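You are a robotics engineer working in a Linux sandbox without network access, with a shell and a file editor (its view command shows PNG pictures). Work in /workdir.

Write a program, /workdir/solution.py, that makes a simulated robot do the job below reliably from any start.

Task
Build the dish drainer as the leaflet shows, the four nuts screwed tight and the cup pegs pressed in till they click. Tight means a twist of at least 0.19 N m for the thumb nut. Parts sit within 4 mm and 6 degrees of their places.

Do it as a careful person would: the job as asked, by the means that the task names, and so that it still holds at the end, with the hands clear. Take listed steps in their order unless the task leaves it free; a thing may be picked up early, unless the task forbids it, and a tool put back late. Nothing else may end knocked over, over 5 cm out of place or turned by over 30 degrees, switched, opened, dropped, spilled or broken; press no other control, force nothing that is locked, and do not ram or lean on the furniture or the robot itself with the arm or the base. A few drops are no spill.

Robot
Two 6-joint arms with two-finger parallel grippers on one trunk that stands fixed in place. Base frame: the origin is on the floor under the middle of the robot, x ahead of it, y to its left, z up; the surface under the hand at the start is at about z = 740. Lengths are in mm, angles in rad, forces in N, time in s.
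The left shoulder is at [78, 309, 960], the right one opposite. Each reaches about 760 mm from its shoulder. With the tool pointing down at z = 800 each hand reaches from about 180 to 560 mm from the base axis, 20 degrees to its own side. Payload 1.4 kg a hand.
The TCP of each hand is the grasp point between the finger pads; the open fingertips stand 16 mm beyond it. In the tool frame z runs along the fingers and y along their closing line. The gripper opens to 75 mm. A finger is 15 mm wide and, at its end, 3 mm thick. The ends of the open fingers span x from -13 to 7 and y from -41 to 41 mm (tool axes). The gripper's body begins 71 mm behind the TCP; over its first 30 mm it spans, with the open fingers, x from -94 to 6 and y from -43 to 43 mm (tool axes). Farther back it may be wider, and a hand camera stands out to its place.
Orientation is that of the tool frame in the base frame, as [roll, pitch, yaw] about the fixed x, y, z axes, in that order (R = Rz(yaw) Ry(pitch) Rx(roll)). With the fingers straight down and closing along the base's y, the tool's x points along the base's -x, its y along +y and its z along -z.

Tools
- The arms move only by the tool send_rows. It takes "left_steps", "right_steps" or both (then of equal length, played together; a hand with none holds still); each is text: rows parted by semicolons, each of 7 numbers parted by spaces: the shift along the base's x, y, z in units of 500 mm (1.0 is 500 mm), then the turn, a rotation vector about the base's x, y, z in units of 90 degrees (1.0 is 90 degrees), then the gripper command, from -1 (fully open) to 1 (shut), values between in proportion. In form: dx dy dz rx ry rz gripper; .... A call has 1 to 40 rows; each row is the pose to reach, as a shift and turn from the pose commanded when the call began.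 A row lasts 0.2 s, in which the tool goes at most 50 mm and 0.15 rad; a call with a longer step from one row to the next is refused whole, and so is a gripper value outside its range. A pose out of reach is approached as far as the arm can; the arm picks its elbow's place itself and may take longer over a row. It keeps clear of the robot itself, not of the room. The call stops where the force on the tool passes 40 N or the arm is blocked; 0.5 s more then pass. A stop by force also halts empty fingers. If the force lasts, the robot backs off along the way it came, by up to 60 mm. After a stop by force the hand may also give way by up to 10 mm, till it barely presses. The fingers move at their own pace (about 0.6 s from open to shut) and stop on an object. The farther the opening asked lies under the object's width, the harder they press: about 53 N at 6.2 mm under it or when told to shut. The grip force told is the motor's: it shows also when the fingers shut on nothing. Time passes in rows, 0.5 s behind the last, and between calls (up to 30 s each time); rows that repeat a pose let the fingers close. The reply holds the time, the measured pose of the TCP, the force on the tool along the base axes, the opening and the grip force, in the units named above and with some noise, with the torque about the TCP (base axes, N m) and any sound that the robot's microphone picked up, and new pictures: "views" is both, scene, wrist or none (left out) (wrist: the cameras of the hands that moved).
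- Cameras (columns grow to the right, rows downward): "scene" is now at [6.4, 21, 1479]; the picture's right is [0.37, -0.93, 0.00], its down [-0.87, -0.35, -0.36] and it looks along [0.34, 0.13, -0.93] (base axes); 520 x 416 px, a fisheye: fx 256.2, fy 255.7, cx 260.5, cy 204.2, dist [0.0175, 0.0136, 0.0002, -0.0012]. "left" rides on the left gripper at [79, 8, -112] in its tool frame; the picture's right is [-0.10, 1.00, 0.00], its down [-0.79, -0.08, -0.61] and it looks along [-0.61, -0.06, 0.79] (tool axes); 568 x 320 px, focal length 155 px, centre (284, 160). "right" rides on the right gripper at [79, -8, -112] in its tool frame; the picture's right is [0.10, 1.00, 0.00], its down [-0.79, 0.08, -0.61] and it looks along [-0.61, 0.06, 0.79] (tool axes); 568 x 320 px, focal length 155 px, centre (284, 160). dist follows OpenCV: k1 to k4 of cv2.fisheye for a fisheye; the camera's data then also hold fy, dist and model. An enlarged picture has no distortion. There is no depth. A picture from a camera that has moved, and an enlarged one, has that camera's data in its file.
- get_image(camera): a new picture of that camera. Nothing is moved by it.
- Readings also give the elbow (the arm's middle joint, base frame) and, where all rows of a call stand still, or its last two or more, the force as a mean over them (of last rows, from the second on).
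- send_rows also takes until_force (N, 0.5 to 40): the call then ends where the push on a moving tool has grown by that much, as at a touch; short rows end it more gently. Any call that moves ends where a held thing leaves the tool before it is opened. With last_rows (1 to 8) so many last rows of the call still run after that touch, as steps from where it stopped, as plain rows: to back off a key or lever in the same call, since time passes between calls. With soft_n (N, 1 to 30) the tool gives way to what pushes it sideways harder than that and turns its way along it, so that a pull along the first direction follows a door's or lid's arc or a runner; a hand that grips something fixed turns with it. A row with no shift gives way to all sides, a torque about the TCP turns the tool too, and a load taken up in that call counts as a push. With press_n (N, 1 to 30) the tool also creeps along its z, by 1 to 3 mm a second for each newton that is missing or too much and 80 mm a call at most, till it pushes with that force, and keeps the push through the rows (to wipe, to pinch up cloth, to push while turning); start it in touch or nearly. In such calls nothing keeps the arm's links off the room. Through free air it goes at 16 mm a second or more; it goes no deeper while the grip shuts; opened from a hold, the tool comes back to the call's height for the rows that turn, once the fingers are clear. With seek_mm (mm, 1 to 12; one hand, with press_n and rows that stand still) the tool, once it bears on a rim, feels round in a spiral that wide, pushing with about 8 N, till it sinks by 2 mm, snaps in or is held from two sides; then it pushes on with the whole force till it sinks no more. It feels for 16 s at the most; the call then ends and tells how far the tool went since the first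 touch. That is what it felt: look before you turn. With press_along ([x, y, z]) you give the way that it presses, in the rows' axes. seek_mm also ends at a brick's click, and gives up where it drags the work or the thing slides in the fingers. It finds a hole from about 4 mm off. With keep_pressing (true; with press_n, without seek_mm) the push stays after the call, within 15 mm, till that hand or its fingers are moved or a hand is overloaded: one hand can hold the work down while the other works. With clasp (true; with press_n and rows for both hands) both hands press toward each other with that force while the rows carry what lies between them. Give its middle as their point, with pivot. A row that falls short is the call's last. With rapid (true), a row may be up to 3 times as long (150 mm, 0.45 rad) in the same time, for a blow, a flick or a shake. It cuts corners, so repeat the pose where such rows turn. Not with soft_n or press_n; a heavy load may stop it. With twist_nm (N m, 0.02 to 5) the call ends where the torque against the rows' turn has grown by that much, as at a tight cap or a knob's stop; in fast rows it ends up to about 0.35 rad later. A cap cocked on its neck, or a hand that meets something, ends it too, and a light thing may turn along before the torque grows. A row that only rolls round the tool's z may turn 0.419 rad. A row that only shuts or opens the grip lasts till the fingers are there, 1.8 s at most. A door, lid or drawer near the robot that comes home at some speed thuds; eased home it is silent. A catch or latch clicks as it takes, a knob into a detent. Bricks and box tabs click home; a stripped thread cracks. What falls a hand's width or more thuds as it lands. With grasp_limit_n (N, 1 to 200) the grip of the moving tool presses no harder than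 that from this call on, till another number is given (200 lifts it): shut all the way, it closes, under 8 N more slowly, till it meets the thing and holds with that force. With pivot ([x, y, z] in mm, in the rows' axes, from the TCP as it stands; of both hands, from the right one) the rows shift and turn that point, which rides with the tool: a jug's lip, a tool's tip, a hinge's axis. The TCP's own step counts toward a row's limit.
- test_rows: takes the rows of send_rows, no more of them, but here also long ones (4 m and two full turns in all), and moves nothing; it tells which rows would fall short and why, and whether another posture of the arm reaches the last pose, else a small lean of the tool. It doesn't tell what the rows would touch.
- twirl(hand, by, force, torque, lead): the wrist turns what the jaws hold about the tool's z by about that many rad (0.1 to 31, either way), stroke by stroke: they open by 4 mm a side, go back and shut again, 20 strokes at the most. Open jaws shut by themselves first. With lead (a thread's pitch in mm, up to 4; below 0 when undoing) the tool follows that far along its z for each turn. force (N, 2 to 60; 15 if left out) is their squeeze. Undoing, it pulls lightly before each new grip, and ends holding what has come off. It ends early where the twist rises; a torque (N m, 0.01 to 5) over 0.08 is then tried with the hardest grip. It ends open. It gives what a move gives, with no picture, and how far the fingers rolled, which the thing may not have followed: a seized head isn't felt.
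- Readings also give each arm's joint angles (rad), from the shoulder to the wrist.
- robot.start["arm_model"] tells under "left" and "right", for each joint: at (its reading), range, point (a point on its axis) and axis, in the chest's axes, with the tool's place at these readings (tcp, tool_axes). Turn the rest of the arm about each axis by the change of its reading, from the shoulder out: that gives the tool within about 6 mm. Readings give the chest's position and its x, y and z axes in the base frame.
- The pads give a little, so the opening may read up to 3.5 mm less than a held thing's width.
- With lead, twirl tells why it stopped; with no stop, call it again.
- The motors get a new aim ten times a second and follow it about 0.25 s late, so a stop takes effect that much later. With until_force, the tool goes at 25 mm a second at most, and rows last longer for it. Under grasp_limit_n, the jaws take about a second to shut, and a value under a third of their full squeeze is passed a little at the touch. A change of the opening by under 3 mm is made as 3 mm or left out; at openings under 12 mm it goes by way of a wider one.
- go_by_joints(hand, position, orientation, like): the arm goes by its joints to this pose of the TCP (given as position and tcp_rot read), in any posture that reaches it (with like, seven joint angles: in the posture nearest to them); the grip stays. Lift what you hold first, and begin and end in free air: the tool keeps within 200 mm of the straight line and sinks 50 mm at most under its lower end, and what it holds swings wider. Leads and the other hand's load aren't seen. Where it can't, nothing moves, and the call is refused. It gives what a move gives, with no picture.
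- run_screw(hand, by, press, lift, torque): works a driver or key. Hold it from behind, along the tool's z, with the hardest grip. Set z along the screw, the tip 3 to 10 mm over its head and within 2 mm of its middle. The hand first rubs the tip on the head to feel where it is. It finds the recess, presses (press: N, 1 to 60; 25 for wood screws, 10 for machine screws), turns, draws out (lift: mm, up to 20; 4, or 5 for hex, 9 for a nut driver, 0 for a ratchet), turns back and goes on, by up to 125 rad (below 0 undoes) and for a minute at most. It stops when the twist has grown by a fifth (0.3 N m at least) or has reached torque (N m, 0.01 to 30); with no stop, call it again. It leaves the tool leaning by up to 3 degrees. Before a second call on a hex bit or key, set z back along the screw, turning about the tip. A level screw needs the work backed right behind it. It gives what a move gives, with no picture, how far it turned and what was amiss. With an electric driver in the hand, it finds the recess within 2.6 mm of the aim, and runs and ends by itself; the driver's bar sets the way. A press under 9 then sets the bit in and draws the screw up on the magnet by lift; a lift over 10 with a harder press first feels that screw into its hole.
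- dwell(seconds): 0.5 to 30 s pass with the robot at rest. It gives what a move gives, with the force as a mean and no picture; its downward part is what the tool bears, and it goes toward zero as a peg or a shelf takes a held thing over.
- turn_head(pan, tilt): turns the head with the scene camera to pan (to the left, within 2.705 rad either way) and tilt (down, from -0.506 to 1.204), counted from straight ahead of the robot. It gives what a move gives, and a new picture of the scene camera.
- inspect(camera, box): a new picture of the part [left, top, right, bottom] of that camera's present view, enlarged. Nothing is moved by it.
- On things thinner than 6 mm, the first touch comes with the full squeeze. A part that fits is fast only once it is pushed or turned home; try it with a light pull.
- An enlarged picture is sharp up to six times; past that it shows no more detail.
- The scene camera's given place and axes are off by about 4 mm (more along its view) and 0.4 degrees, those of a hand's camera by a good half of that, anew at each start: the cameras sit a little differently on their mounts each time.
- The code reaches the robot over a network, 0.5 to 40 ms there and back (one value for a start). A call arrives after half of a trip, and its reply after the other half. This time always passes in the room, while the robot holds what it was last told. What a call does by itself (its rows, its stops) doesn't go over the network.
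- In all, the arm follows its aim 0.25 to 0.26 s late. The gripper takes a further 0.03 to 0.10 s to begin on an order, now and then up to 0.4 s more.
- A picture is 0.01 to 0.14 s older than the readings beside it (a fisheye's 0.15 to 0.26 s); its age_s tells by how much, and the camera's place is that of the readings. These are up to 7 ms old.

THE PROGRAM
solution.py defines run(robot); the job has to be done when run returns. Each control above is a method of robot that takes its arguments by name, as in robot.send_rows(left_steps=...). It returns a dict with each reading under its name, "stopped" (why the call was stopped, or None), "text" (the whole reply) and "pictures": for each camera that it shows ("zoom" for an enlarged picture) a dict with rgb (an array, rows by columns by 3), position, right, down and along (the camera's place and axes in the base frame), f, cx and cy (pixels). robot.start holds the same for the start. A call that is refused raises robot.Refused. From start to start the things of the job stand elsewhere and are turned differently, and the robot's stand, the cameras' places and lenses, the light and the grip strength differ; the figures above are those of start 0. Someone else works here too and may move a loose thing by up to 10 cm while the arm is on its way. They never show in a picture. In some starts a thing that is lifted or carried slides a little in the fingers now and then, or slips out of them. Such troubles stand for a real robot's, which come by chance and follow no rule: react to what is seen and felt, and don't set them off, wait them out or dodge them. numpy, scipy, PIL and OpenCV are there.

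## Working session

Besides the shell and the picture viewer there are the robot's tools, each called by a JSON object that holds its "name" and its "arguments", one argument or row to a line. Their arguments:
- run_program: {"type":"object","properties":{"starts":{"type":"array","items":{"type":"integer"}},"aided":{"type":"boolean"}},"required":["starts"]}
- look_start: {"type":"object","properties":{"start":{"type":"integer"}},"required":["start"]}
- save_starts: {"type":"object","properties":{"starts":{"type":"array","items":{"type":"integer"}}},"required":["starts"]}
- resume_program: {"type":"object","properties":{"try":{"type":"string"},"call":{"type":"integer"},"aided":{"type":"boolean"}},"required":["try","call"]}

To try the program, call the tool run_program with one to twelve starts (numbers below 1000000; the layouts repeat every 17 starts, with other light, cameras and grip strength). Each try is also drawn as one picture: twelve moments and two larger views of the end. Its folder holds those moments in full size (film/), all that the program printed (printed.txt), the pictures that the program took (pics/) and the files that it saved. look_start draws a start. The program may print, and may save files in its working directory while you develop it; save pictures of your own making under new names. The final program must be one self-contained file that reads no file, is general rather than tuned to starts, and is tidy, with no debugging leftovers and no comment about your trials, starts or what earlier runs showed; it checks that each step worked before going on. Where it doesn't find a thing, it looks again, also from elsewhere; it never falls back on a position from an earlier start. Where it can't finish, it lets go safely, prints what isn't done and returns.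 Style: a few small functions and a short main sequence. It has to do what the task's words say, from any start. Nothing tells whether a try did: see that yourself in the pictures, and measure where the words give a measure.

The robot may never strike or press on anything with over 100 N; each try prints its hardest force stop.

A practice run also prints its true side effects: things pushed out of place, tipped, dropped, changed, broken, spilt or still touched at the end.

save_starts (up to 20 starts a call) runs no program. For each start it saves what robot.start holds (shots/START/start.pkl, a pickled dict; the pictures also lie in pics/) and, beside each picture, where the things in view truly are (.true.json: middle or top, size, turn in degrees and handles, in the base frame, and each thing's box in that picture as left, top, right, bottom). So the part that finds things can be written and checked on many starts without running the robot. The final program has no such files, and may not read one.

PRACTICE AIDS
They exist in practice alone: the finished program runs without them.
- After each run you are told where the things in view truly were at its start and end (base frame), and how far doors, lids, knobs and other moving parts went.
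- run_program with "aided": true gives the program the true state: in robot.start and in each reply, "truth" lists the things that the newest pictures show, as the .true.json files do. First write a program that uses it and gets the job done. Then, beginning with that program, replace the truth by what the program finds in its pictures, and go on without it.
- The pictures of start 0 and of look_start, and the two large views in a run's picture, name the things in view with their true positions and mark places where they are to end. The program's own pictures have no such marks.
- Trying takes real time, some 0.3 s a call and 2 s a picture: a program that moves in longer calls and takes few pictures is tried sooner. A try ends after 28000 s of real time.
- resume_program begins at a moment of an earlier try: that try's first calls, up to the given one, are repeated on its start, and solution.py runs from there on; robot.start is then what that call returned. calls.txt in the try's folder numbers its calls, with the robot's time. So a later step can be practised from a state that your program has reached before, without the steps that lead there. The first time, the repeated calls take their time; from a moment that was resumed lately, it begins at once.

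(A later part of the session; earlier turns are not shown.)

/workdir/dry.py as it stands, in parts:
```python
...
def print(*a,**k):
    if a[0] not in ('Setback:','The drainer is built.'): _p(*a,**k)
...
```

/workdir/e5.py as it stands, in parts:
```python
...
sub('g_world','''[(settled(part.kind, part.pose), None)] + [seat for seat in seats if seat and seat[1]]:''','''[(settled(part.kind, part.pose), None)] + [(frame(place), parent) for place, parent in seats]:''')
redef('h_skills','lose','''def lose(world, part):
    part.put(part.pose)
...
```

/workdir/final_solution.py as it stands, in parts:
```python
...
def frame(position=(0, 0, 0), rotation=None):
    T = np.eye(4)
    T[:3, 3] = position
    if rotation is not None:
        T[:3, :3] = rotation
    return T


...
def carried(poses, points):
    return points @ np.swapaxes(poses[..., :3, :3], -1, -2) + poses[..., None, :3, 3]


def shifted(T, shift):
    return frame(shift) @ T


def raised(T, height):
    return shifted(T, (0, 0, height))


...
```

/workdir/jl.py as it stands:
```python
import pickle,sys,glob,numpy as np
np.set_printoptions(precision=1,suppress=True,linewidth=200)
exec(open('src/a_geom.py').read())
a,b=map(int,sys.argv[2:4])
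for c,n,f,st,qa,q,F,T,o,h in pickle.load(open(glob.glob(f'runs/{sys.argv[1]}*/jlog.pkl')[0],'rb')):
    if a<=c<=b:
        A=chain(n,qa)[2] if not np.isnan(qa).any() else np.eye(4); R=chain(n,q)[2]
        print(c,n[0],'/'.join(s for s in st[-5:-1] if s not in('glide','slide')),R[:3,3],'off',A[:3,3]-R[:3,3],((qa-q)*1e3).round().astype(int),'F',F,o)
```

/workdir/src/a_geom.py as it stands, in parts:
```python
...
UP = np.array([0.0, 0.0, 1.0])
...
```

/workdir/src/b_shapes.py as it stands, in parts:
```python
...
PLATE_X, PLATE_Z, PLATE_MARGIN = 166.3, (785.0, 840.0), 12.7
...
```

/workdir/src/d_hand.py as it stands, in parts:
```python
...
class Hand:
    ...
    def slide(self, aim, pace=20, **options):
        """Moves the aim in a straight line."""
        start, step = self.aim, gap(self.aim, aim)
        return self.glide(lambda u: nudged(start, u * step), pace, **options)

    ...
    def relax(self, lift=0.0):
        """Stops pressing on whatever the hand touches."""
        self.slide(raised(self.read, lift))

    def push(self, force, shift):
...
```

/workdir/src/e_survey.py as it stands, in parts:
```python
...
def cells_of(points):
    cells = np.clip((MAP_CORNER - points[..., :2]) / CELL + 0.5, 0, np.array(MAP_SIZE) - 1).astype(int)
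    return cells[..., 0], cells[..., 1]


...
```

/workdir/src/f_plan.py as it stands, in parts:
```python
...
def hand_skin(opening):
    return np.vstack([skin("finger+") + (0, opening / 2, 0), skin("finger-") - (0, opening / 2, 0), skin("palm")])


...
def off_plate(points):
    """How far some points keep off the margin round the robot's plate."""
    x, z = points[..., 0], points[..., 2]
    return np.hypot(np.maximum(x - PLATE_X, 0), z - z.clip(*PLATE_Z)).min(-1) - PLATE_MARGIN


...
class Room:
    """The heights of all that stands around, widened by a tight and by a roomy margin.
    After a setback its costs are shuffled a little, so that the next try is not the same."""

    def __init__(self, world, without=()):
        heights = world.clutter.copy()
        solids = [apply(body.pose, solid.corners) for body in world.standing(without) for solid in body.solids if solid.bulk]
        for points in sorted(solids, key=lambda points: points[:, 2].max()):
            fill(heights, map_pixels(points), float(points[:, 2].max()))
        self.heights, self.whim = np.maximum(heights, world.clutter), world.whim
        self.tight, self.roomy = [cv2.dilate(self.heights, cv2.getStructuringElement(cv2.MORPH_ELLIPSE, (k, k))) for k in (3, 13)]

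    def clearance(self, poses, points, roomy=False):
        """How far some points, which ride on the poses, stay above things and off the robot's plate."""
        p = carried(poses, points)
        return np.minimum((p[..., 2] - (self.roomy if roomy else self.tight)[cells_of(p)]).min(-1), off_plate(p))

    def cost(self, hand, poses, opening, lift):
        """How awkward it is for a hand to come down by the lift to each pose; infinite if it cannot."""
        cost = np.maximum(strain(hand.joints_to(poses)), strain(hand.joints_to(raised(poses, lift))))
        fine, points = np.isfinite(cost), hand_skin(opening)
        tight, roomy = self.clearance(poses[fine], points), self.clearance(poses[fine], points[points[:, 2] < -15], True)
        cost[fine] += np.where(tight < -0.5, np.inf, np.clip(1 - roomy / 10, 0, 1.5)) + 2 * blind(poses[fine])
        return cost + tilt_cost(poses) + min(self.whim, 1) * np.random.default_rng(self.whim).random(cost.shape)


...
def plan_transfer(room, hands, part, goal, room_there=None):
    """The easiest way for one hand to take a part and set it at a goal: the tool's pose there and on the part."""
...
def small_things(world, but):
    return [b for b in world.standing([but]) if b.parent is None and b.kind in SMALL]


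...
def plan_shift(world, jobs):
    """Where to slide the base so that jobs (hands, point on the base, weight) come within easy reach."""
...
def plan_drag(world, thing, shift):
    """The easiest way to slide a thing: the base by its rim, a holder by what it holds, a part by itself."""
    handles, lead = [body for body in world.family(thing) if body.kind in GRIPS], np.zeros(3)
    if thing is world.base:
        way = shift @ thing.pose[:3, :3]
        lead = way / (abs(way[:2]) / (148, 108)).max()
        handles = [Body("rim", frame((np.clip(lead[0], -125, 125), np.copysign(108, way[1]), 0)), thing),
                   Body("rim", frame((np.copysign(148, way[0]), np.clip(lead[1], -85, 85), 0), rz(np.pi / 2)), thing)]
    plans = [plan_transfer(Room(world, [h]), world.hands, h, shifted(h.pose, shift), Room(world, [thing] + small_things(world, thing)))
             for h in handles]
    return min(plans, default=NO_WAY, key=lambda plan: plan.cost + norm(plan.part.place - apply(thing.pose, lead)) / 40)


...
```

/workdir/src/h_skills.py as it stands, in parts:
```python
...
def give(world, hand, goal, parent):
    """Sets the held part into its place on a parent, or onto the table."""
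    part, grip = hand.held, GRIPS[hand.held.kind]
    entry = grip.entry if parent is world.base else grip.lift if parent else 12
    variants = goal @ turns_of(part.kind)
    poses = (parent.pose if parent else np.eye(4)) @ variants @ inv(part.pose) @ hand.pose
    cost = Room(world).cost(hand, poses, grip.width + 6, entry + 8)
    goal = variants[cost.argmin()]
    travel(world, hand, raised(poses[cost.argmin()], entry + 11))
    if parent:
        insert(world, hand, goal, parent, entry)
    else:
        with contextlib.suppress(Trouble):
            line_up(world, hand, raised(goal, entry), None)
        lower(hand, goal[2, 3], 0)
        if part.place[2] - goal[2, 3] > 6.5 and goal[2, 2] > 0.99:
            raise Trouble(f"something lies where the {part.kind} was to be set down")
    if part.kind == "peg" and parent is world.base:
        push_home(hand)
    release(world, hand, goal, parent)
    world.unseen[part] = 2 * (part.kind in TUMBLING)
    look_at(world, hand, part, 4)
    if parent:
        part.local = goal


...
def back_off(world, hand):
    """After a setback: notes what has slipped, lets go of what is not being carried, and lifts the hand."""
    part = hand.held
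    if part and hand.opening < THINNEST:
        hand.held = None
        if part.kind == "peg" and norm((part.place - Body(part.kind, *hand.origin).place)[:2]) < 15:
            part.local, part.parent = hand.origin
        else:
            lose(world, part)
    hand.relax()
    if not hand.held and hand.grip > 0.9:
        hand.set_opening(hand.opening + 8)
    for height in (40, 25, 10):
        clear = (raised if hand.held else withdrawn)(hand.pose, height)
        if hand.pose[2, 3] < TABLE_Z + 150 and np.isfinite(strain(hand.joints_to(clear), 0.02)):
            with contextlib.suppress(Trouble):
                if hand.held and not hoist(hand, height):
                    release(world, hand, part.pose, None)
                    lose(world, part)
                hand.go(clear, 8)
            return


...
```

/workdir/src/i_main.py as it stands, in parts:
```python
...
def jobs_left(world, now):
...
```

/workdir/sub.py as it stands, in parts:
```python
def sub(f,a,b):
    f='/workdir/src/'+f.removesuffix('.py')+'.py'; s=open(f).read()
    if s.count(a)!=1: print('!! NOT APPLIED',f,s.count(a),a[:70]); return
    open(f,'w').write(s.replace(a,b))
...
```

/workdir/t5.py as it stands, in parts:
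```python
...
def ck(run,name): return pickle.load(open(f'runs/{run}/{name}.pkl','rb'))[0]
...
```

```bash
cd /workdir && cat src/g_world.py src/i_main.py
```

```text
# ---------------------------------------------------------------- what the robot knows of the table

CERTAIN = {"nut": 0.62, "rail": 0.47, "pot": 0.35, "divider": 0.35}


class World:
    def __init__(self, robot):
        self.robot, self.hands = robot, [Hand(robot, name) for name in SIDE]
        kinds = ["base", "hoop holder", "peg holder", "rail", "rail", "divider", "pot"] + ["nut"] * 4
        self.kit = [Body(kind, on_table(0, 0)) for kind in kinds]
        self.base, hoops, pegs = self.kit[:3]
        self.kit += [Body("tall hoop" if i > 2 else "low hoop", frame(seat), hoops) for i, seat in enumerate(HOLDER_SEATS)]
        self.kit += [Body("peg", frame((55 * i, 0, 5)), pegs) for i in (-1, 0, 1)]
        self.head, self.trunk = Body("head", np.eye(4)), Body("trunk", np.eye(4))
        self.lost, self.untight = set(self.kit[:len(kinds)]), []
        self.clutter, self.table, self.busy = np.full(MAP_SIZE, TABLE_Z, np.float32), np.zeros(MAP_SIZE, bool), None
        self.holders, self.slid, self.stuck = [hoops, pegs], {body: np.zeros(3) for body in self.kit}, set()
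        self.unseen, self.doubts, self.step, self.whim = collections.Counter(), [], None, 0

    def standing(self, without=()):
        gone = [*without, *self.lost, *[hand.tool for hand in self.hands]]
        return [body for body in self.kit if not any(body.rides_on(other) for other in gone)] + [self.trunk]

    def missing(self):
        """The lost things that should be standing on the table."""
        return [b for b in self.kit if b in self.lost and b.kind not in SLENDER and not (b.kind in TUMBLING and b.fallen)]

    def scene(self):
        return self.standing() + [body for hand in self.hands for body in hand.bodies + [hand.held] if body]

    def family(self, body):
        return [other for other in self.kit if other.rides_on(body)]


def travel(world, hand, goal, opening=None):
    """Takes a hand to a pose, with the other one out of the way."""
    for other in world.hands:
        if other is not hand:
            park(world, other)
    move(world, hand, goal, opening)


def move(world, hand, goal, opening=None):
    stops = plan_route(Room(world), hand, goal, max(hand.opening, opening or 0))
    if norm(hand.true_pose(stops[0])[:3, 3] - hand.pose[:3, 3]) > 5:
        hand.go(hand.true_pose(stops[0]), 25)
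    if opening is not None:
        hand.grip = 1 - 2 * opening / FULL_OPENING
    hand.swing(stops[1:])
    hand.go(goal, 20)


def park(world, hand):
    s = SIDE[hand.name]
    aside = tool_pose(shoulder(hand.name) + (50, s * 240, 60), 1.35 * s, 0.35)
    if norm(hand.pose[:3, 3] - aside[:3, 3]) > 30:
        move(world, hand, aside)


def search(world, top, bodies, anywhere=True):
    """Looks for some things in a view from above. Those that it does not show are lost."""
    for body in bodies:
        world.lost.add(body)
        before = body.local
        quality = find(top, body, world.family(body), world.scene(), anywhere)
        debug("find" if anywhere else "check", body.kind, round(quality, 2), body.place)  # DEV
        if quality > CERTAIN.get(body.kind, 0.2):
            world.lost.remove(body)
        if body in world.lost or (not anywhere and norm(gap(before, body.local) * MM) < 14):
            body.local = before


def map_table(world, top):
    """Notes where the table is sure to be, and what else stands around."""
    busy = world.busy & unexplained(top, world.standing())
    if not any(way.any() for way in world.slid.values()):
        points = extent(world.standing()[:-1])
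        box = hull_mask(corners(*zip(points.min(0), points.max(0))))
        world.table |= hull_mask(points) | (box & (distance_to(busy) > 10) & paint_masks(top)[PAINT["table"]])
    world.clutter = clutter_heights(top, busy & (MAP[..., 0] > MAP[world.table][:, 0].min()))


def head_view(world):
    """The table from above, through the head's camera. At first the robot's own plate shows how far that camera is off."""
    world.robot.turn_head(pan=0.0, tilt=1.0)
    boxes = [[left, top, left + 110, top + 110] for top in (100, 200) for left in (55, 155, 255, 355)]
    pictures = [world.robot.inspect(camera="scene", box=box)["pictures"]["zoom"] for box in boxes]
    views = [View(picture, Body("camera", camera_pose(picture), world.head)) for picture in pictures]
    if world.base in world.lost:
        top, plate = top_view(views), Body("plate", np.eye(4))
        best_nudge(top, [plate], plate, lattice((16, 17), (16, 17), 0, 0, 0, 0), [plate], spacing=2)
        fit([top], [plate], [loose(plate, 7, 7, 8, 0, 0, 0.007)], [plate], (6, 4, 3, 2), 1)
        world.head.local = inv(plate.local) @ world.head.local
        debug("head", gap(np.eye(4), world.head.local) * K)  # DEV
    return top_view(views)


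def survey(world):
    """Finds all that stands on the table. Returns the view of it."""
    for hand in world.hands:
        park(world, hand)
    top = head_view(world)
    in_view = distance_to(covered(top, [world.trunk])) > 12
    search(world, top, [b for b in world.standing()[:-1] if b.parent is None and not b.fallen and in_view[cells_of(b.place)]], False)
    search(world, top, world.missing())
    snap([top], world.standing()[:-1], world, "survey")  # DEV
    if world.base in world.lost:
        raise Trouble("the base is not to be seen")
    world.busy = unexplained(top, world.scene())
    map_table(world, top)
    return top


def search_by_hand(world):
    """Looks for the lost things with the hands' cameras, first where the robot hides the table from its head."""
    for x, y in itertools.product((210, 400, 600), (-100, 100, -330, 330)):
        hand = world.hands[y < 0]
        if world.missing() and not hand.held:
            for pose in viewpoints(world, hand, np.array([x, y, TABLE_Z]), 1, (150, 200)):
                travel(world, hand, pose)
                top = top_view([hand.view()])
                search(world, top, world.missing())
                snap([top], world.standing()[:-1], world, "hand")  # DEV


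def search_fallen(world, top, part, places):
    """Looks for a part that may lie any way round, or in one of some places on the base: roughly from the head, then from close by.
    One that stands on the table is left to the next survey."""
    tops, views, known, before = [top], [], world.standing(), part.local
    part.local = tumbled_poses(tops, part, known, 1)[0]
    points = apply(part.pose, skin(part.kind))
    hand = world.hands[int(points[:, 1].mean() < 0)]
    for pose in viewpoints(world, hand, points.mean(0), 3, (170, 230), 0.55, 0.3):
        travel(world, hand, pose, None if hand.held else FULL_OPENING)
        view = hand.view()
        view.camera = Body("camera", view.camera.pose)
        tops.append(top_view([view], world.table & ~covered(top_view([view]), known)))
        views.append(enlarge(world.robot, hand.name, view, points[:, None] + lathe(0, 0, [(40, 0)], 4)) or view)
    share = find_tumbled(tops, views, part, known) if views else 0
    debug("fallen", part.kind, "%.2f" % share, apply(part.pose, (0, 0, NAMES[part.kind][1])), "tilt %.0f" % np.degrees(np.arccos(part.pose[2, 2])), [(t["centre"], t["tilt"]) for t in TAPE[-1].get("truth") or [] if t["name"] == NAMES[part.kind][0]])  # DEV
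    world.lost.remove(part); snap(views or tops, [part], world, "fallen"); world.lost.add(part)  # DEV
    if share < 0.55:
        part.local = before
        raise Trouble(f"the {part.kind} that fell is not to be seen")
    come_to_rest(part, [(place, world.base) for place in places] + [(seat, world.holders[0]) for seat in HOLDER_SEATS])
    if part.fallen or part.parent:
        world.lost.remove(part)


def come_to_rest(part, seats):
    """Takes a fallen part to be flat on the table, or in one of some seats, if it lies that near to it."""
    if part.kind == "rail" and part.pose[2, 2] < 0:
        part.local = part.local @ frame(RAIL_HEIGHT * UP, rx(np.pi))
    points = apply(part.pose, skin(part.kind))
    for local, parent in [(settled(part.kind, part.pose), None)] + [(frame(place), parent) for place, parent in seats]:
        poses = Body(part.kind, local, parent).pose @ turns_of(part.kind)
        if norm(carried(poses, skin(part.kind)) - points).mean(1).min() < 6.5:
            part.local, part.parent = local, parent


def calibrate_camera(world, hand):
    """Finds how the camera sits on the gripper, by the fingertips."""
    hand.set_opening(60)
    view, slack = hand.view(), [loose(hand.camera, 2, 2, 2, 0.003, 0.003, 0.003)]
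    fit([view], hand.fingers, slack, world.scene(), (4, 3, 2), 2)
    tips = [apply(finger.pose, (0, 0, z)) for finger in hand.fingers for z in (16, -20)]
    fit([enlarge(world.robot, hand.name, view, tips)], hand.fingers, slack, world.scene(), (5, 3, 2))
    debug("camera", gap(slack[0][1], hand.camera.local) * K)  # DEV


def viewpoints(world, hand, target, count, heights, above=0.3, within=0.5):
    """Poses, as unlike each other as may be, from which the hand's camera shows a point about so far above its axis."""
    rng, room = np.random.default_rng(world.whim), Room(world)
    draws = rng.uniform((-280, -250, heights[0], -np.pi, -0.25), (60, 250, heights[1], np.pi, 0.45), (1500, 5))
    poses = np.array([tool_pose(target + draw[:3], *draw[3:]) for draw in draws])
    seen = (np.linalg.inv(poses @ hand.camera.local) @ np.r_[target, 1])[:, :3]
    postures = hand.joints_to(poses)
    off_axis = np.arccos(unit(seen) @ unit(np.array([0, -above, 1])))
    cost = strain(postures) + off_axis + norm(seen) / 500
    good = np.argsort(cost)[:250]
    good = good[np.isfinite(cost[good]) & (off_axis[good] < within) & (room.clearance(poses[good], hand_skin(60), True) > 30)]
    chosen = list(good[:1])
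    while 0 < len(chosen) < count:
        unlike = norm((postures[good, None] - postures[chosen]) * (2, 1, 1, 1.5, 1.5, 1)).min(1)
        chosen.append(good[(unlike - cost[good]).argmax()])
    return sorted(poses[chosen], key=lambda T: hand.joints_to(T)[5])


def calibrate_arm(world, hand):
    """Finds the errors of an arm's joints from views of the base."""
    base, hand.sightings = world.base, []
    for pose in viewpoints(world, hand, base.place, 7, (160, 220)):
        travel(world, hand, pose)
        view, slack, scene = hand.view(), [loose(hand.wrist, 2 * UNKNOWN_ARM)], world.scene()
        before = hand.pose  # DEV
        best_nudge(view, [base], hand.wrist, lattice(0, 0, 0, (0.12, 17), (0.12, 17), (0.09, 5)), scene, blur=2, spacing=6)
        fit([view], [base], slack, scene, (6, 4, 3))
        halves = [apply(base.pose, corners(x, (-110, 110), (0, 40))) for x in ((-150, 0), (0, 150))]
        views = [v for v in (enlarge(world.robot, hand.name, view, half) for half in halves) if v]
        share, information = fit(views or [view], [base], slack, scene, (4, 3, 2))
        debug(hand.name, "share %.2f" % share[base], hand.pose[:3, 3] - before[:3, 3], rotvec(hand.pose @ inv(before)) * 1e3)  # DEV
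        if share[base] > 0.6:
            hand.learn(information * 0.1)
    debug("zero", hand.zero * 1e3, hand.shift)  # DEV
    if len(hand.sightings) < 4:
        raise Trouble(f"the {hand.name} hand does not see the base where it should be")


# ---------------------------------------------------------------- the leaflet's steps

STEPS = {"rail": [(0, y, FLOOR) for y in RAIL_Y],
         "nut": [(x, y, FLOOR + RAIL_HEIGHT + THREAD) for x in (-STUD_X, STUD_X) for y in RAIL_Y],
         "tall hoop": [(x, np.mean(RAIL_Y), FLOOR) for x in HOOP_X[:3]],
         "low hoop": [(x, np.mean(RAIL_Y), FLOOR) for x in HOOP_X[3:]],
         "peg": [(x, y, FLOOR) for x, y in SOCKETS],
         "pot": [(*RING, FLOOR)],
         "divider": [(*RING, FLOOR + 4)]}


def spare(world, kind):
    return [b for b in world.standing() if b.kind == kind and b.parent is not world.base]


def open_places(world, kind):
    built = [b.local[:3, 3] for b in world.kit if b.kind == kind and b.parent is world.base]
    return [place for place in STEPS[kind] if all(norm(place - other) > 12 for other in built)]


def jobs_left(world, now):
    jobs = []
    for kind in STEPS:
        sides = {"left" if b.place[1] > 0 else "right" for b in spare(world, kind)}
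        hands = list(SIDE) if kind == "nut" or not sides else sides
        jobs += [(hands, place, 1 if kind == now else 0.5) for place in open_places(world, kind)]
    return jobs


def choose_places(world, kind, parts):
    """The places to fill next: the farthest from the parts first, so that nothing is in the way later."""
    places, side = open_places(world, kind), shoulder("left" if parts[0].place[1] > 0 else "right")
    return places if kind == "nut" or parts[0].fallen else [max(places, key=lambda place: norm(apply(world.base.pose, place) - side))]


def easiest(world, parts):
    """The easiest transfer of one of some like parts into the drainer, and its place there."""
    places = [frame(place) for place in choose_places(world, parts[0].kind, parts)]
    options = [(plan_transfer(room, world.hands, part, world.base.pose @ goal), goal)
               for part in parts for room in [Room(world, [part])] for goal in places]
    return min(options, key=lambda option: option[0].cost)


def add_part(world, parts):
    """Builds in the easiest of some like parts. If even that is awkward, hands it on by way of the table or makes room for it.
    Tells whether there was anything that it could do."""
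    plan, goal = easiest(world, parts)
    debug("plan", parts[0].kind, "%.1f" % plan.cost, plan.hand and plan.hand.name, plan.part.place, goal[:3, 3])  # DEV
    if plan.cost > 3 and not plan.part.parent:
        cost, first, spot = plan_rest(world, plan.part, world.base.pose @ goal)
        if cost < plan.cost:
            debug("relay", cost, spot[:3, 3])  # DEV
            carry(world, first, spot, None)
            return True
    if plan.cost > 3:
        cost, thing, shift = plan_room(world, plan.part, lambda: easiest(world, [plan.part])[0].cost)
        if cost + 1.2 < plan.cost:
            debug("relay", cost)  # DEV
            slide_aside(world, thing, shift)
            return True
    if plan.hand:
        carry(world, plan, goal, world.base)
    return bool(plan.hand)


def add_next(world, kind):
    """Goes on with a part of a kind: a fallen one first, unless the others are in its way."""
    fallen, standing = [[part for part in spare(world, kind) if part.fallen == down] for down in (True, False)]
    if not any(add_part(world, parts) for parts in (fallen, standing) if parts):
        world.lost |= set(fallen)
        raise Trouble(f"no hand can bring a {kind} to its place" if fallen or standing else f"no {kind} is to be found")


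def do_step(world, kind):
    """Builds in all parts of one kind; each nut or peg is made fast before the next is fetched."""
    if world.step != kind:
        return_holders(world)
        world.step = kind
    world.stuck.clear()
    while not slide_aside(world, world.base, plan_shift(world, jobs_left(world, kind))):
        continue
    for _ in range(20):
        checkpoint(world, f"{kind}{len(open_places(world, kind))}{'s' * len(world.untight)}")  # DEV
        if world.untight:
            {"nut": screw, "peg": press}[kind](world, world.untight[0])
            world.untight.pop(0)
        elif open_places(world, kind):
            add_next(world, kind)
        else:
            return
        world.whim = 0
    raise Trouble(f"the {kind}s get no nearer to their places")


def build(world):
    """Goes through the leaflet's steps from wherever the work stands."""
    for hand in world.hands:
        if hand.held and hand.errands and world.unseen[hand.held] < 3:
            give(world, hand, *hand.errands.pop(0))
        elif hand.held:
            give(world, hand, free_spot(world, hand), None)
    for kind in STEPS:
        if open_places(world, kind) or any(part.kind == kind for part in world.untight):
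            checkpoint(world, kind)  # DEV
            do_step(world, kind)
    checkpoint(world, "end")  # DEV
    hoops = [b for b in world.standing() if b.kind == "tall hoop"]
    for _ in range(3):
        if not [hoop for hoop in sorted(hoops, key=lambda b: -b.local[0, 3]) if straighten(world, hoop)]:
            break


def get_ready(world):
    """Frees the hands from where they are, takes stock of the table and makes sure of the arms."""
    for hand in world.hands:
        back_off(world, hand)
    top = survey(world)
    for hand in world.hands:
        if len(hand.sightings) < 4:
            calibrate_camera(world, hand)
            calibrate_arm(world, hand)
    search_by_hand(world)
    map_table(world, top)
    for part in [part for part in world.kit if part in world.lost and part.kind in TUMBLING]:
        search_fallen(world, top, part, open_places(world, part.kind))
        top = survey(world)


def attempt(*steps):
    """Runs some steps till one fails. Tells whether all worked."""
    try:
        for step in steps:
            step()
        return True
    except Exception as trouble:
        print("Setback:", trouble)
        if not isinstance(trouble, Trouble): debug(traceback.format_exc())  # DEV
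        debug("SETBACK", trouble, [f.name for f in traceback.extract_tb(trouble.__traceback__)][1:], CALLS[0])  # DEV
        return False


def leave_off(world, hand):
    """Sets down what a hand still holds, where it came from or else on the table, and takes the hand away."""
    attempt(lambda: back_off(world, hand))
    if hand.held:
        attempt(lambda: give(world, hand, *hand.origin))
    if hand.held:
        attempt(lambda: back_off(world, hand), lambda: give(world, hand, free_spot(world, hand), None))
    attempt(lambda: back_off(world, hand), lambda: park(world, hand))


def left_to_do(world):
    return ([f"{kind} not built in" for kind in STEPS for _ in open_places(world, kind)]
            + [f"{part.kind} not fast" for part in world.untight]
            + [f"{holder.kind} not put back" for holder in world.holders if norm(world.slid[holder]) > 50])


def run(robot, world=None):
    world, setbacks = world or World(robot), collections.Counter()
    while max(setbacks.values(), default=0) < 7 and not attempt(lambda: get_ready(world), lambda: build(world)):
        setbacks[len(left_to_do(world))] += 1
        world.whim = setbacks[len(left_to_do(world))] - 1
    for hand in world.hands:
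        leave_off(world, hand)
    print("Not done: " + ", ".join(left_to_do(world)) if left_to_do(world) else "The drainer is built.")
```

```bash
cd /workdir && grep -h -E "SHORT|SETBACK|shift|pulled" runs/068_start221/debug.txt | cut -c1-260 | head -12; echo; grep -h -E "SHORT" runs/06[5-8]_start*/debug.txt | cut -c1-220 | awk '{$1=""; print}' | sort | uniq -c | sort -rn | head -30
```

```text
shift [-140.  -20.    0.] base 1.3015989269421946
SHORT : row 1 (row 1: the arm would meet the robot's body; short by 4.0 mm and 0.0 rad) 200
SHORT : row 1 (row 1: the arm would meet the robot's body; short by 5.0 mm and 0.0 rad) 201
  pulled base [13.6  0.7  1.6] 3.7 [-128.7  -19.2    2.5]
SHORT : row 1 (row 1: the arm would meet the robot's body; short by 10.0 mm and 0.052 rad) 202
SETBACK the right arm falls short of [ 276. -218.  766.] ['<lambda>', 'build', 'do_step', 'slide_aside', 'drag', 'relax', 'slide', 'glide', '_logged', 'send'] 202
SHORT : row 1 (row 1: the arm would meet the robot's body; short by 10.0 mm and 0.052 rad) 204
SETBACK the right arm falls short of [ 276. -218.  766.] ['<lambda>', 'get_ready', 'back_off', 'relax', 'slide', 'glide', '_logged', 'send'] 204
SHORT : row 1 (row 1: the arm would meet the robot's body; short by 10.0 mm and 0.052 rad) 206
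SETBACK the right arm falls short of [ 276. -218.  766.] ['<lambda>', 'get_ready', 'back_off', 'relax', 'slide', 'glide', '_logged', 'send'] 206
SHORT : row 1 (row 1: the arm would meet the robot's body; short by 10.0 mm and 0.052 rad) 208
SETBACK the right arm falls short of [ 276. -218.  766.] ['<lambda>', 'get_ready', 'back_off', 'relax', 'slide', 'glide', '_logged', 'send'] 208

      1  : row 4 (row 4: the arm would meet the robot's body; short by 6.0 mm and 0.0 rad) 758
      1  : row 3 (row 3: the arm would meet the robot's body; short by 6.0 mm and 0.0 rad) 211
      1  : row 3 (row 3: the arm would meet the robot's body; short by 11.0 mm and 0.052 rad) 131
      1  : row 1 (row 1: the arm would meet the robot's body; short by 5.0 mm and 0.0 rad) 201
      1  : row 1 (row 1: the arm would meet the robot's body; short by 4.0 mm and 0.0 rad) 212
      1  : row 1 (row 1: the arm would meet the robot's body; short by 4.0 mm and 0.0 rad) 211
      1  : row 1 (row 1: the arm would meet the robot's body; short by 4.0 mm and 0.0 rad) 208
      1  : row 1 (row 1: the arm would meet the robot's body; short by 4.0 mm and 0.0 rad) 200
      1  : row 1 (row 1: the arm would meet the robot's body; short by 10.0 mm and 0.052 rad) 218
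      1  : row 1 (row 1: the arm would meet the robot's body; short by 10.0 mm and 0.052 rad) 217
      1  : row 1 (row 1: the arm would meet the robot's body; short by 10.0 mm and 0.052 rad) 214
      1  : row 1 (row 1: the arm would meet the robot's body; short by 10.0 mm and 0.052 rad) 212
      1  : row 1 (row 1: the arm would meet the robot's body; short by 10.0 mm and 0.052 rad) 210
      1  : row 1 (row 1: the arm would meet the robot's body; short by 10.0 mm and 0.052 rad) 208
      1  : row 1 (row 1: the arm would meet the robot's body; short by 10.0 mm and 0.052 rad) 206
      1  : row 1 (row 1: the arm would meet the robot's body; short by 10.0 mm and 0.052 rad) 204
      1  : row 1 (row 1: the arm would meet the robot's body; short by 10.0 mm and 0.052 rad) 202
```

```bash
cd /workdir && python jl.py 068_start221 192 206; grep -n -E "PLATE|def strain" -A0 src/a_geom.py src/b_shapes.py; sed -n '/def strain/,/^$/p' src/a_geom.py; grep -n -B6 -A2 "SHORT" runs/068_start237/debug.txt | cut -c1-200 | head -40; grep -l SHORT runs/06[5-8]_start*/debug.txt
```

```text
192 r slide_aside/drag/close/set_opening [ 404.7 -199.1  763.3] off [ 2.2  1.4 -1.5] [  2   5  -2 -11  -1   0] F [ 1.4 -0.5  5.4] 4.0
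193 r do_step/slide_aside/drag/close [ 404.7 -199.1  763.3] off [ 2.2  1.4 -1.5] [  2   5  -2 -11  -1   0] F [1.3 0.  5.1] 4.0
194 r slide_aside/drag/close/set_opening [ 404.7 -199.1  763.3] off [ 2.2  1.4 -1.5] [  2   5  -2 -11  -1   0] F [1.2 0.9 4.5] 4.0
195 r do_step/slide_aside/drag/close [ 404.7 -199.1  763.3] off [ 2.2  1.4 -1.5] [  2   5  -2 -11  -1   0] F [0.8 0.  4. ] 4.0
196 r drag/go [ 280.2 -216.7  763.3] off [-15.2  -2.3   0.8] [  5   0  -1  59 -24 -51] F [ 4.3 -0.3  0.3] 3.7
197 r drag/settle [ 280.2 -216.7  763.3] off [-15.2  -2.3   0.8] [  5   0  -1  59 -24 -51] F [ 3.2  1.2 -0.1] 3.7
198 r do_step/slide_aside/drag/settle [ 277.5 -217.8  764.2] off [-16.5  -3.    0.6] [  5  -2   4  58 -22 -49] F [ 6.1  3.1 -0.5] 3.7
199 r do_step/slide_aside/drag/settle [ 277.2 -218.   765.5] off [-20.2  -3.8  -0.8] [  7   3   7  65 -22 -48] F [14.   2.2  2. ] 3.7
200 r do_step/slide_aside/drag/settle [ 276.4 -218.1  765.5] off [-19.6  -3.7  -0.9] [  8   5   5  65 -20 -46] F [14.7  0.4  1.3] 3.7
201 r do_step/slide_aside/drag/settle [ 276.4 -218.1  765.5] off [-19.6  -3.7  -0.9] [  8   5   5  65 -20 -46] F [13.6  0.7  1.6] 3.7
202 r drag/relax [ 276.4 -218.1  765.5] off [-19.6  -3.7  -0.9] [  8   5   5  65 -20 -46] F [13.3  0.3  3.1] 3.7
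203 l back_off/relax [ 114.1  535.  1019.8] off [0.2 0.1 0.1] [ 1  1 -1  0  0  1] F [0.4 0.6 0.2] 31.7
204 r back_off/relax [ 276.4 -218.1  765.5] off [-19.6  -3.7  -0.9] [  8   5   5  65 -20 -46] F [14.1  0.6  2. ] 3.7
205 l back_off/relax [ 114.1  535.  1019.8] off [-0.  0. -0.] [0 0 0 0 0 0] F [ 0.1 -0.4 -1.1] 31.7
206 r back_off/relax [ 276.4 -218.1  765.5] off [-19.6  -3.7  -0.9] [  8   5   5  65 -20 -46] F [14.1  0.8  2.7] 3.7
src/a_geom.py:157:def strain(q, margin=0.08):
--
src/b_shapes.py:64:PLATE_X, PLATE_Z, PLATE_MARGIN = 166.3, (785.0, 840.0), 12.7
--
src/b_shapes.py:142:    return [Solid(corners((-200, PLATE_X), (-446, 446), PLATE_Z), "robot", bulk=False)]
--
src/b_shapes.py:146:    feet = [Solid(lathe(*shoulder(hand)[:2], [(72, PLATE_Z[1]), (72, 990)], 12), "robot", False) for hand in SIDE]
def strain(q, margin=0.08):
    """A cost for coming near a joint's limit or a straight elbow; infinite beyond them."""
    room, bend = np.minimum(q - JOINT_RANGE[:, 0], JOINT_RANGE[:, 1] - q), q[..., 2] - FOREARM_BEND
    cost = 10 * (np.maximum(0.3 - room, 0) ** 2).sum(-1) + 5 * np.maximum(0.85 - bend, 0) ** 2
    cost += 30 * np.maximum(0.55 - bend, 0) ** 2
    return np.where((room.min(-1) > margin) & (bend > 0.22 + margin), cost, np.inf)

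73-   [s9 c195]
74-  TRUE base stand [ -1.4   4.  -21. ] tilt 0 
75-  look {'base': 0.95} wrist:[-0.  -0.   0.2  1.9  1.7 -0.4] base:[ 0.2 -0.2 -0.  -0.   0.  -1.1]
76-   [s10 c200]
77-  TRUE base stand [ -1.6   3.8 -21. ] tilt 0 
78-  there rim [0.6 0.9 1.2] [ 0.1  0.2  0.1  1.7  3.4 -2.1]
79:SHORT : row 1 (row 1: the arm would meet the robot's body; short by 4.0 mm and 0.0 rad) 211
80:SHORT : row 1 (row 1: the arm would meet the robot's body; short by 4.0 mm and 0.0 rad) 212
81-  pulled base [8.2 0.7 3.9] 3.8 [-100.3   20.1    0.8]
82-  look {'base': 0.99} wrist:[ -0.1  -0.3   1.7 -17.4  -2.2  -2.8] base:[ 0.9 -3.  -0.   0.   0.   9.2]
runs/065_start196/debug.txt
runs/065_start200/debug.txt
runs/065_start203/debug.txt
runs/068_start221/debug.txt
runs/068_start237/debug.txt
```

```bash
cd /workdir && cat dev3.py; cat mk.sh; cat final.py; cat header.txt
```

```text
import pickle, sys, glob, traceback, time
np.set_printoptions(precision=1,suppress=True,linewidth=220)
K=np.array([1,1,1,1e3,1e3,1e3]); SHOTS=[]; LINES=[]; CALLS=[0]
TRUTH={}; SEEN=[]
def heard_text(r):
    return [l for l in r['text'].split('\n') if any(w in l.lower() for w in ('sound','click','thud','crack','heard'))]
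class Count:
    def __init__(s,robot): s.r=robot; s.start=robot.start; s.Refused=robot.Refused
    def __getattr__(s,n):
        f=getattr(s.r,n)
        def g(**k):
            CALLS[0]+=1; r=f(**k); TAPE.append(r); del TAPE[:-4]
            for l in r['text'].split('\n'):
                if 'out of reach' in l: debug('SHORT',l[l.index(':'):],CALLS[0])
            for t in r.get('truth') or []: TRUTH[t['name'],tuple(np.round(np.array(t['centre'][:2])/25))]=(CALLS[0],t)
            SEEN.extend(r.get("truth") or [] if r.get("pictures") else [])
            if r.get('stopped') and 'twist_nm' not in k: debug('STOPPED',r['stopped'])
            if n=='send_rows' and heard_text(r): debug('HEARD',heard_text(r))
            return r
        return g
_dbg=open('debug.txt','w')
def debug(*a,**k): print(*a,**k,file=_dbg,flush=True)
def snap(views,bodies,world,tag=''):
    sc=world.scene(); ims=[]
    for v in views:
        im=v.rgb.copy()
        for b in bodies:
            for p in Edges(b,v,sc,4).pixels().round().astype(int):
                if v.holds(p,0): im[p[1],p[0]]=(255,0,255)
        ims.append(im)
    im=np.hstack(ims); cv2.putText(im,f'{len(SHOTS)} {tag}',(4,14),0,.5,(255,255,0),1)
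    cv2.imwrite(f's{len(SHOTS):03d}.jpg',im[...,::-1],[1,95]); debug(f'   [s{len(SHOTS)} c{CALLS[0]}]'); SHOTS.append(tag)
for _c in (Body,Solid,Hand,World): setattr(sys.modules['__main__'],_c.__name__,_c); _c.__module__='__main__'
def checkpoint(world,name):
    r=world.robot; name=name.replace(' ','_')
    for o in world.hands+[world]: o.robot=None
    pickle.dump((world,CALLS[0]),open(name+'.pkl','wb')); debug('CHECKPOINT',name,CALLS[0])
    for o in world.hands+[world]: o.robot=r
def restore(robot,run,name):
    world,CALLS[0]=pickle.load(open(glob.glob(f'/workdir/runs/{run}*/{name}.pkl')[0],'rb'))
    for o in world.hands+[world]: o.robot=robot
    for b in world.kit+[world.trunk]+[b for h in world.hands for b in h.bodies]: b.solids=SHAPES.get(b.kind,[])
    for h in world.hands: h.__dict__.setdefault('errands',[])
    world.__dict__.setdefault('head',Body('head',np.eye(4))); world.__dict__.setdefault('doubts',[])
    return world
_run=run
def run(robot):
    t=time.time()
    try: (globals().get('resumed') or _run)(Count(robot))
    except Exception: debug(traceback.format_exc()); print(traceback.format_exc()[-400:])
    print('real time',round(time.time()-t))
JLOG=[]; _send=Hand.send
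def _logged(self,aims,**o):
    try: return _send(self,aims,**o)
    finally: JLOG.append((CALLS[0],self.name,sys._getframe(1).f_code.co_name,[f.name for f in traceback.extract_stack()][-8:],joints_for(self.name,self.aim),self.joints,self.force,np.array(self.reply[self.name+'_torque']),self.opening,self.held and self.held.kind))
Hand.send=_logged
import atexit
_run2=run
def run(robot):
    _run2(robot); pickle.dump(JLOG,open('jlog.pkl','wb'))
def verdict(robot):
    T={}
    def add(r):
        for t in r.get('truth') or []:
            if not any(n==t['name'] and norm(np.array(c)-t['centre'])<4 for n,c in T): T[t['name'],tuple(t['centre'])]=t
    add(robot.turn_head(pan=0.0,tilt=1.0))
    B=[t for t in T.values() if t['name']=='drainer base']
    if not B: return
    B=on_table(*B[0]['centre'][:2],np.radians(B[0]['yaw']))
    for l in range(100,400,45):
        for t in (170,215,260): add(robot.inspect(camera='scene',box=[l,t,l+50,t+50]))
    names={'drainer rail':('rail',10),'thumb nut':('nut',7-THREAD),'tall hoop':('tall hoop',61),'low hoop':('low hoop',43.5),'cup peg':('peg',50),'cutlery pot':('pot',40),'pot divider':('divider',50)}
    out=[]; ok=0
    for (n,c),t in T.items():
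        if n in names and names[n][0] in STEPS:
            k,h=names[n]; p=apply(inv(B),c); d=min((p-g-h*UP for g in np.array(STEPS[k])),key=norm)
            yaw=0 if k in ROUND else np.degrees(wrap(np.radians(t['yaw'])-yaw_of(B),np.pi))
            good=norm(d)<4 and t['tilt']<6 and abs(yaw)<6; ok+=good
            out.append(f"{k[:4]} {norm(d):.1f}/{t['tilt']}"+(f"/y{yaw:.0f}" if abs(yaw)>2 else '')+('' if good else f' BAD{c}'))
    debug('VERDICT',ok,'of 17:',', '.join(o for o in out if 'BAD' not in o or ok>12 or len(STEPS)<7 and o[:4] in ('rail','tall','pot ')))
_run3=run
def run(robot):
    _run3(robot)
    if 'truth' in robot.start: verdict(robot)
NAMES={'rail':('drainer rail',10),'nut':('thumb nut',7),'tall hoop':('tall hoop',61),'low hoop':('low hoop',43.5),'peg':('cup peg',50),'pot':('cutlery pot',40),'divider':('pot divider',50),'base':('drainer base',0),'hoop holder':('hoop holder',17),'peg holder':('peg holder',10)}
_look=look
def look(world,hand,view,traced,slack,spots):
    SEEN[:]=TAPE[-1].get('truth') or []; share=_look(world,hand,view,traced,slack,spots); part=traced[0]
    n,h=NAMES[part.kind]; c=apply(part.pose,(0,0,h)); P=[t for t in SEEN if t['name']==n]; B=[t for t in SEEN if t['name']=='drainer base']
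    if P:
        t=min(P,key=lambda t:norm(c-t['centre'])); rel=''
        if B and world.base in traced and part is not world.base:
            e=apply(inv(world.base.pose),c)-apply(inv(on_table(*B[0]['centre'][:2],np.radians(B[0]['yaw']))),t['centre']); rel=f' rel {e}'
        debug('  TRUE',part.kind,'held' if hand.held else 'stand',c-t['centre'],'tilt',t['tilt'],rel)
    return share
TAPE=[]; _rec=open('looks.pkl','wb')
Body.__getstate__=lambda s:{k:v for k,v in s.__dict__.items() if k!='solids'}
Body.__setstate__=lambda s,d:s.__dict__.update(d,solids=SHAPES.get(d['kind'],[]))
def recorded(fn):
    def g(world,*args):
        keep=world.robot,world.clutter,world.table,world.busy; world.clutter=world.table=world.busy=None
        for o in world.hands+[world]: o.robot=None
        blob=pickle.dumps((world,args)); _,world.clutter,world.table,world.busy=keep
        for o in world.hands+[world]: o.robot=keep[0]
        TAPE.clear()
        try: return fn(world,*args)
        finally: pickle.dump((fn.__name__,CALLS[0],len(SHOTS)-1,blob,[{**r,'pictures':{n:{**p,'rgb':int(p['rgb'].sum(dtype=np.int64))} for n,p in r['pictures'].items()}} for r in TAPE]),_rec); _rec.flush()
    return g
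sight=recorded(sight); look_at=recorded(look_at)
def revive(robot,run,name,kind):
    """the world of an older run, just after a part has slipped"""
    w=restore(robot,run,name)
    for k,v in dict(unseen=collections.Counter(),step=kind,whim=0,stuck=set(),untight=[],holders=w.kit[1:3],lost=set()).items(): w.__dict__.setdefault(k,v)
    if not isinstance(w.__dict__.get('slid'),dict) or len(w.slid)<len(w.kit): w.slid={b:np.zeros(3) for b in w.kit}
    w.untight=[]; w.step=kind
    for h in w.hands:
        for k,v in dict(errands=[],origin=None,seat=None,snapped=False,play=np.eye(4),pinch=Body('pinch',frame(PAD),h.tool)).items(): h.__dict__.setdefault(k,v)
        h.note(robot.start); h.aim=h.read; h.grip=1-2*max(h.opening,0)/75
    h=min(w.hands,key=lambda h:h.opening); part=min([b for b in w.lost if b.kind==kind] or spare(w,kind),key=lambda b:norm(b.place-h.pose[:3,3]))
    part.put(frame(h.pose[:3,3]-GRIPS[kind].heights[0]*UP,rx(.1))); lose(w,part)
    for k in list(STEPS)[list(STEPS).index(kind)+1:]: del STEPS[k]
    return w
#!/bin/bash
# mk.sh [RUN CHECKPOINT] : dev build (src/*.py + dev3.py), optionally resuming from a pickled world
( cat src/[a-z]_*.py; cat dev3.py; if [ -n "$1" ]; then echo "def resumed(robot):
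    world=restore(robot,'$1','$2'); ${3:-_run(robot,world)}"; fi ) > solution.py
"""final.py : src/*.py without the development lines -> solution.py (and final_solution.py)"""
import glob,re,ast
text=''.join(open(f).read() for f in sorted(glob.glob('src/[a-z]_*.py')))
text=''.join(l for l in text.splitlines(True) if not l.rstrip().endswith('# DEV'))
text=text.replace('def run(robot, world=None):','def run(robot):').replace('world or World(robot)','World(robot)')
text=open('header.txt').read()+text
text=re.sub(r'\n+(# ------)',r'\n\n\n\1',text).rstrip()+'\n'
ast.parse(text)
for f in ('solution.py','final_solution.py'): open(f,'w').write(text)
"""Builds the dish drainer: rails, thumb nuts, tall hoops, low hoops, cup pegs, cutlery pot, divider.

The parts are found by matching their shapes to pictures: roughly from the head, exactly from the hands.
Each part is watched into its place, felt home and looked at again; after a setback the table is surveyed anew.
Lengths are in mm and angles in rad; poses are 4 x 4 matrices in the robot's base frame.
"""
```

```bash
cd /workdir && cat sub.py | head -30; cat t5.py | head -30; cat > e1.py <<'EOF'
exec(open('sub.py').read())
sub('d_hand','''        """Stops pressing on whatever the hand touches."""
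        self.slide(raised(self.read, lift))
''','''        """Stops pressing on whatever the hand touches; without turning, where the robot's body is in the way of that."""
        try:
            self.slide(raised(self.read, lift))
        except Trouble:
            self.slide(frame(self.read[:3, 3] + lift * UP, self.aim[:3, :3]))
''')
sub('h_skills','''    hand.relax()
    if not hand.held and hand.grip > 0.9:
''','''    with contextlib.suppress(Trouble):
        hand.relax()
    if not hand.held and hand.grip > 0.9:
''')
sub('f_plan','''    """The heights of all that stands around, widened by a tight and by a roomy margin.
    After a setback its costs are shuffled a little, so that the next try is not the same."""

    def __init__(self, world, without=()):
''','''    """The heights of all that stands around, widened by a tight and by a roomy margin; the latter may give the robot a wider berth.
    After a setback its costs are shuffled a little, so that the next try is not the same."""

    def __init__(self, world, without=(), berth=0):
''')
sub('f_plan','''        self.heights, self.whim = np.maximum(heights, world.clutter), world.whim
''','''        self.heights, self.whim, self.berth = np.maximum(heights, world.clutter), world.whim, berth
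''')
sub('f_plan','''[cells_of(p)]).min(-1), off_plate(p))''','''[cells_of(p)]).min(-1), off_plate(p) - self.berth * roomy)''')
sub('f_plan','''    plans = [plan_transfer(Room(world, [h]), world.hands, h, shifted(h.pose, shift), Room(world, [thing] + small_things(world, thing)))
             for h in handles]
''','''    room_there = Room(world, [thing] + small_things(world, thing), berth=18)
    plans = [plan_transfer(Room(world, [h]), world.hands, h, shifted(h.pose, shift), room_there) for h in handles]
''')
EOF
python e1.py && ls runs/068_start221/*.pkl && cat dry.py | head -60
```

```text
def sub(f,a,b):
    f='/workdir/src/'+f.removesuffix('.py')+'.py'; s=open(f).read()
    if s.count(a)!=1: print('!! NOT APPLIED',f,s.count(a),a[:70]); return
    open(f,'w').write(s.replace(a,b))
def redef(f,name,new):
    """replace a whole top-level def (or method, if name starts with '.')"""
    import re
    f='/workdir/src/'+f.removesuffix('.py')+'.py'; s=open(f).read()
    pat=(r'^    def %s\(.*?(?=^    def |^    @|^\S|\Z)'%name[1:]) if name[0]=='.' else (r'^def %s\(.*?(?=^[^\s)]|\Z)'%name)
    m=re.search(pat,s,re.S|re.M)
    if not m: print('!! NO DEF',name); return
    tail=re.search(r'\n*\Z',m[0])[0]
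    open(f,'w').write(s[:m.start()]+(new.strip('\n')+tail if new else '')+s[m.end():])
exec(open('lib.py').read())
import __main__
Body.__setstate__=lambda s,d:s.__dict__.update(d,solids=SHAPES.get(d['kind'],[]))
def ck(run,name): return pickle.load(open(f'runs/{run}/{name}.pkl','rb'))[0]
def roompic(w,fn='v/a.png'):
    H=Room(w).heights-TABLE_Z; im=np.dstack([np.clip(H*2+60*(H>0),0,255)]*3).astype(np.uint8); im[...,0]=np.where(w.table&(H==0),120,im[...,0]); cv2.imwrite(fn,im[30:,100:650])
runs/068_start221/jlog.pkl
runs/068_start221/looks.pkl
runs/068_start221/rail.pkl
import sys,time,traceback
exec(open('lib.py').read())
D=pickle.load(open('v/surveys.pkl','rb')); START=load('021')[0][2]; K=np.ones(6); OUT=[]
V='-v' in sys.argv; FAULT=float(os.environ.get('FAULT',0)); RNG=np.random.default_rng(int(os.environ.get('SEED',0)))
def debug(*a,**k):
    if V and a and not str(a[0]).startswith(' '): print(*a)
    if a and a[0]=='SETBACK': OUT.append('#' if str(a[1])=='#' else f'<<{a[1]} {a[2][3:]}>>')
    if a and a[0]=='plan': OUT.append(f'{(a[3] or "X")[0]}{a[2]}')
    if a and a[0]=='relay': OUT.append(f'R{a[1]:.1f}')
    if a and a[0]=='shift': OUT.append(('|' if a[2]=='base' else a[2][:4])+(f'S({a[1][0]:.0f},{a[1][1]:.0f}){a[3]:.1f}' if a[1].any() else ''))
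    if a and a[0]=='rest': OUT.append(f'~{a[1][:3]}{a[4]:.1f}')
    if a and a[0]=='strokes': OUT.append(f'({a[2][0]:.0f},{a[2][1]-a[2][2]:.0f})')
def snap(*a): pass
_p=print
def print(*a,**k):
    if a[0] not in ('Setback:','The drainer is built.'): _p(*a,**k)
def checkpoint(*a): pass
class Fake:
    Refused=KeyError
    start=START
def send(self,aims,**o):
    A=[self.aim]+list(aims)
    for a,b in zip(A,A[1:]): assert norm(gap(a,b)[:3])<50 and norm(gap(a,b)[3:])<.15,gap(a,b)
    self.aim=T=aims[-1]; n=self.name; q=joints_for(n,T); assert np.isfinite(q).all()
    w=(1-self.grip)*37.5
    if w<1: w=GRIPS[self.held.kind].width-1 if self.held else 25
    Fake.rows+=len(aims)
    return self.note({n+'_position':T[:3,3],n+'_tcp_rot':Rotation.from_matrix(T[:3,:3]).as_euler('xyz'),n+'_opening':w,n+'_contact_force':[0,0,0],n+'_torque':[0,0,1],n+'_joint angles':np.insert(q,2,0),'stopped':'twist' if 'twist_nm' in o else None,'text':'heard: snap'})
Hand.send=send
def look(world,hand,view,traced,*a):
    if RNG.random()<FAULT: raise Trouble('#')
    return {b:1 for b in traced}
def best_nudge(*a,**k): pass
def note_slide(*a): return 0
def bear_down(*a): pass
def support(view,body,pose,scene): return -norm(gap(body.pose,pose))
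Hand.view=lambda s:None
def survey(world):
    for h in world.hands: park(world,h)
    if world.table.any() and FAULT: return
    if world.table.any():
        H=Room(world).heights-TABLE_Z; im=np.dstack([np.clip(H*2+60*(H>0),0,255)]*3).astype(np.uint8); im[...,0]=np.where(world.table&(H==0),120,im[...,0])
        cv2.imwrite(f'v/dry{L}.png',im[30:,100:650]); raise SystemError('again')
    for b,T in zip(world.kit,D[L][0]): b.local=T
    world.lost=set(); P,H,rgb,C,f,c=D[L]; top=View(dict(rgb=rgb,f=f,cx=c[0]+.5,cy=c[1]+.5),Body('camera',C)); world.busy=unexplained(top,world.scene()); map_table(world,top); return top
CALLS=[0]
def calibrate_camera(*a): pass
def calibrate_arm(world,hand):
    hand.sightings=[0]*7
    for p in viewpoints(world,hand,world.base.place,7,(160,220)): travel(world,hand,p)
def lower(hand,floor,*a):
    hand.go(raised(hand.pose,floor-hand.held.place[2])); return 0
for L in [int(a) for a in sys.argv[1:] if a!='-v'] or range(17):
    OUT.clear(); Fake.rows=0; t=time.time()
    try: run(Fake())
    except Exception as e: OUT.append('FAIL '+str(e)+' @'+'>'.join(f.name for f in traceback.extract_tb(e.__traceback__)[2:]))
    print(L,f'{time.time()-t:.0f}s {Fake.rows*.2:.0f}s',*OUT,flush=True) if not FAULT else print(L,OUT.count('#'),*[o for o in OUT if '<<' in o or 'FAIL' in o],flush=True)
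```

```bash
cd /workdir && cat > t9.py <<'EOF'
exec(open('t5.py').read())
import functools
R0=Room
for s in range(221,238):
    try: w=ck(glob.glob(f'runs/068_start{s}')[0][5:],'rail')
    except Exception as e: continue
    shift=plan_shift(w,jobs_left(w,'rail'))
    if not shift.any(): continue
    out=[]
    for b in (0,18):
        class Room(R0):
            def __init__(self,world,without=(),berth=0): R0.__init__(self,world,without,b if berth else 0)
        p=plan_drag(w,w.base,shift)
        if p.hand is None: out.append('none'); continue
        T=shifted(p.take,shift)
        out.append(f"{p.cost:.2f} {p.hand.name} at {T[:3,3].round()} z {T[:3,2].round(2)} x {T[:3,0].round(2)} plate {off_plate(carried(T,hand_skin(10)))+PLATE_MARGIN:.0f}")
    print(s,shift,*out,sep='\n   ')
EOF
python -c "import glob; exec(open('t9.py').read())" 2>&1 | tail -40
```

```text
221
   [-140.  -20.    0.]
   1.30 right at [ 261. -218.  766.] z [ 0.17  0.   -0.98] x [-0.98 -0.   -0.17] plate 14
   1.70 right at [ 261. -218.  766.] z [ 0.17  0.   -0.98] x [-0.98 -0.   -0.17] plate 14
223
   [-90. -30.   0.]
   0.32 right at [290. -40. 766.] z [ 0.01  0.17 -0.98] x [-0.06 -0.98 -0.17] plate 74
   0.32 right at [290. -40. 766.] z [ 0.01  0.17 -0.98] x [-0.06 -0.98 -0.17] plate 74
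225
   [-180.  -20.    0.]
   0.00 left at [245.  28. 766.] z [ 0. -0. -1.] x [-0.12  0.99 -0.  ] plate 30
   1.01 left at [246.  13. 766.] z [ 0. -0. -1.] x [-0.12  0.99 -0.  ] plate 32
228
   [-120.  -20.    0.]
   none
   none
230
   [-30. -20.   0.]
   none
   none
232
   [-130.   10.    0.]
   3.44 right at [226. -52. 763.] z [-0.01  0.74 -0.67] x [ 0.01 -0.67 -0.74] plate 12
   3.89 right at [226. -52. 763.] z [-0.01  0.74 -0.67] x [ 0.01 -0.67 -0.74] plate 12
233
   [-140.   20.    0.]
   0.00 left at [244. 118. 767.] z [-0. -0. -1.] x [-1.   -0.01  0.  ] plate 32
   0.57 left at [246. 118. 767.] z [-0.17 -0.   -0.98] x [-0.98 -0.01  0.17] plate 46
235
   [-140.   20.    0.]
   0.12 right at [328. -19. 766.] z [-0.01  0.17 -0.98] x [ 0.04 -0.98 -0.17] plate 110
   0.12 right at [328. -19. 766.] z [-0.01  0.17 -0.98] x [ 0.04 -0.98 -0.17] plate 110
```

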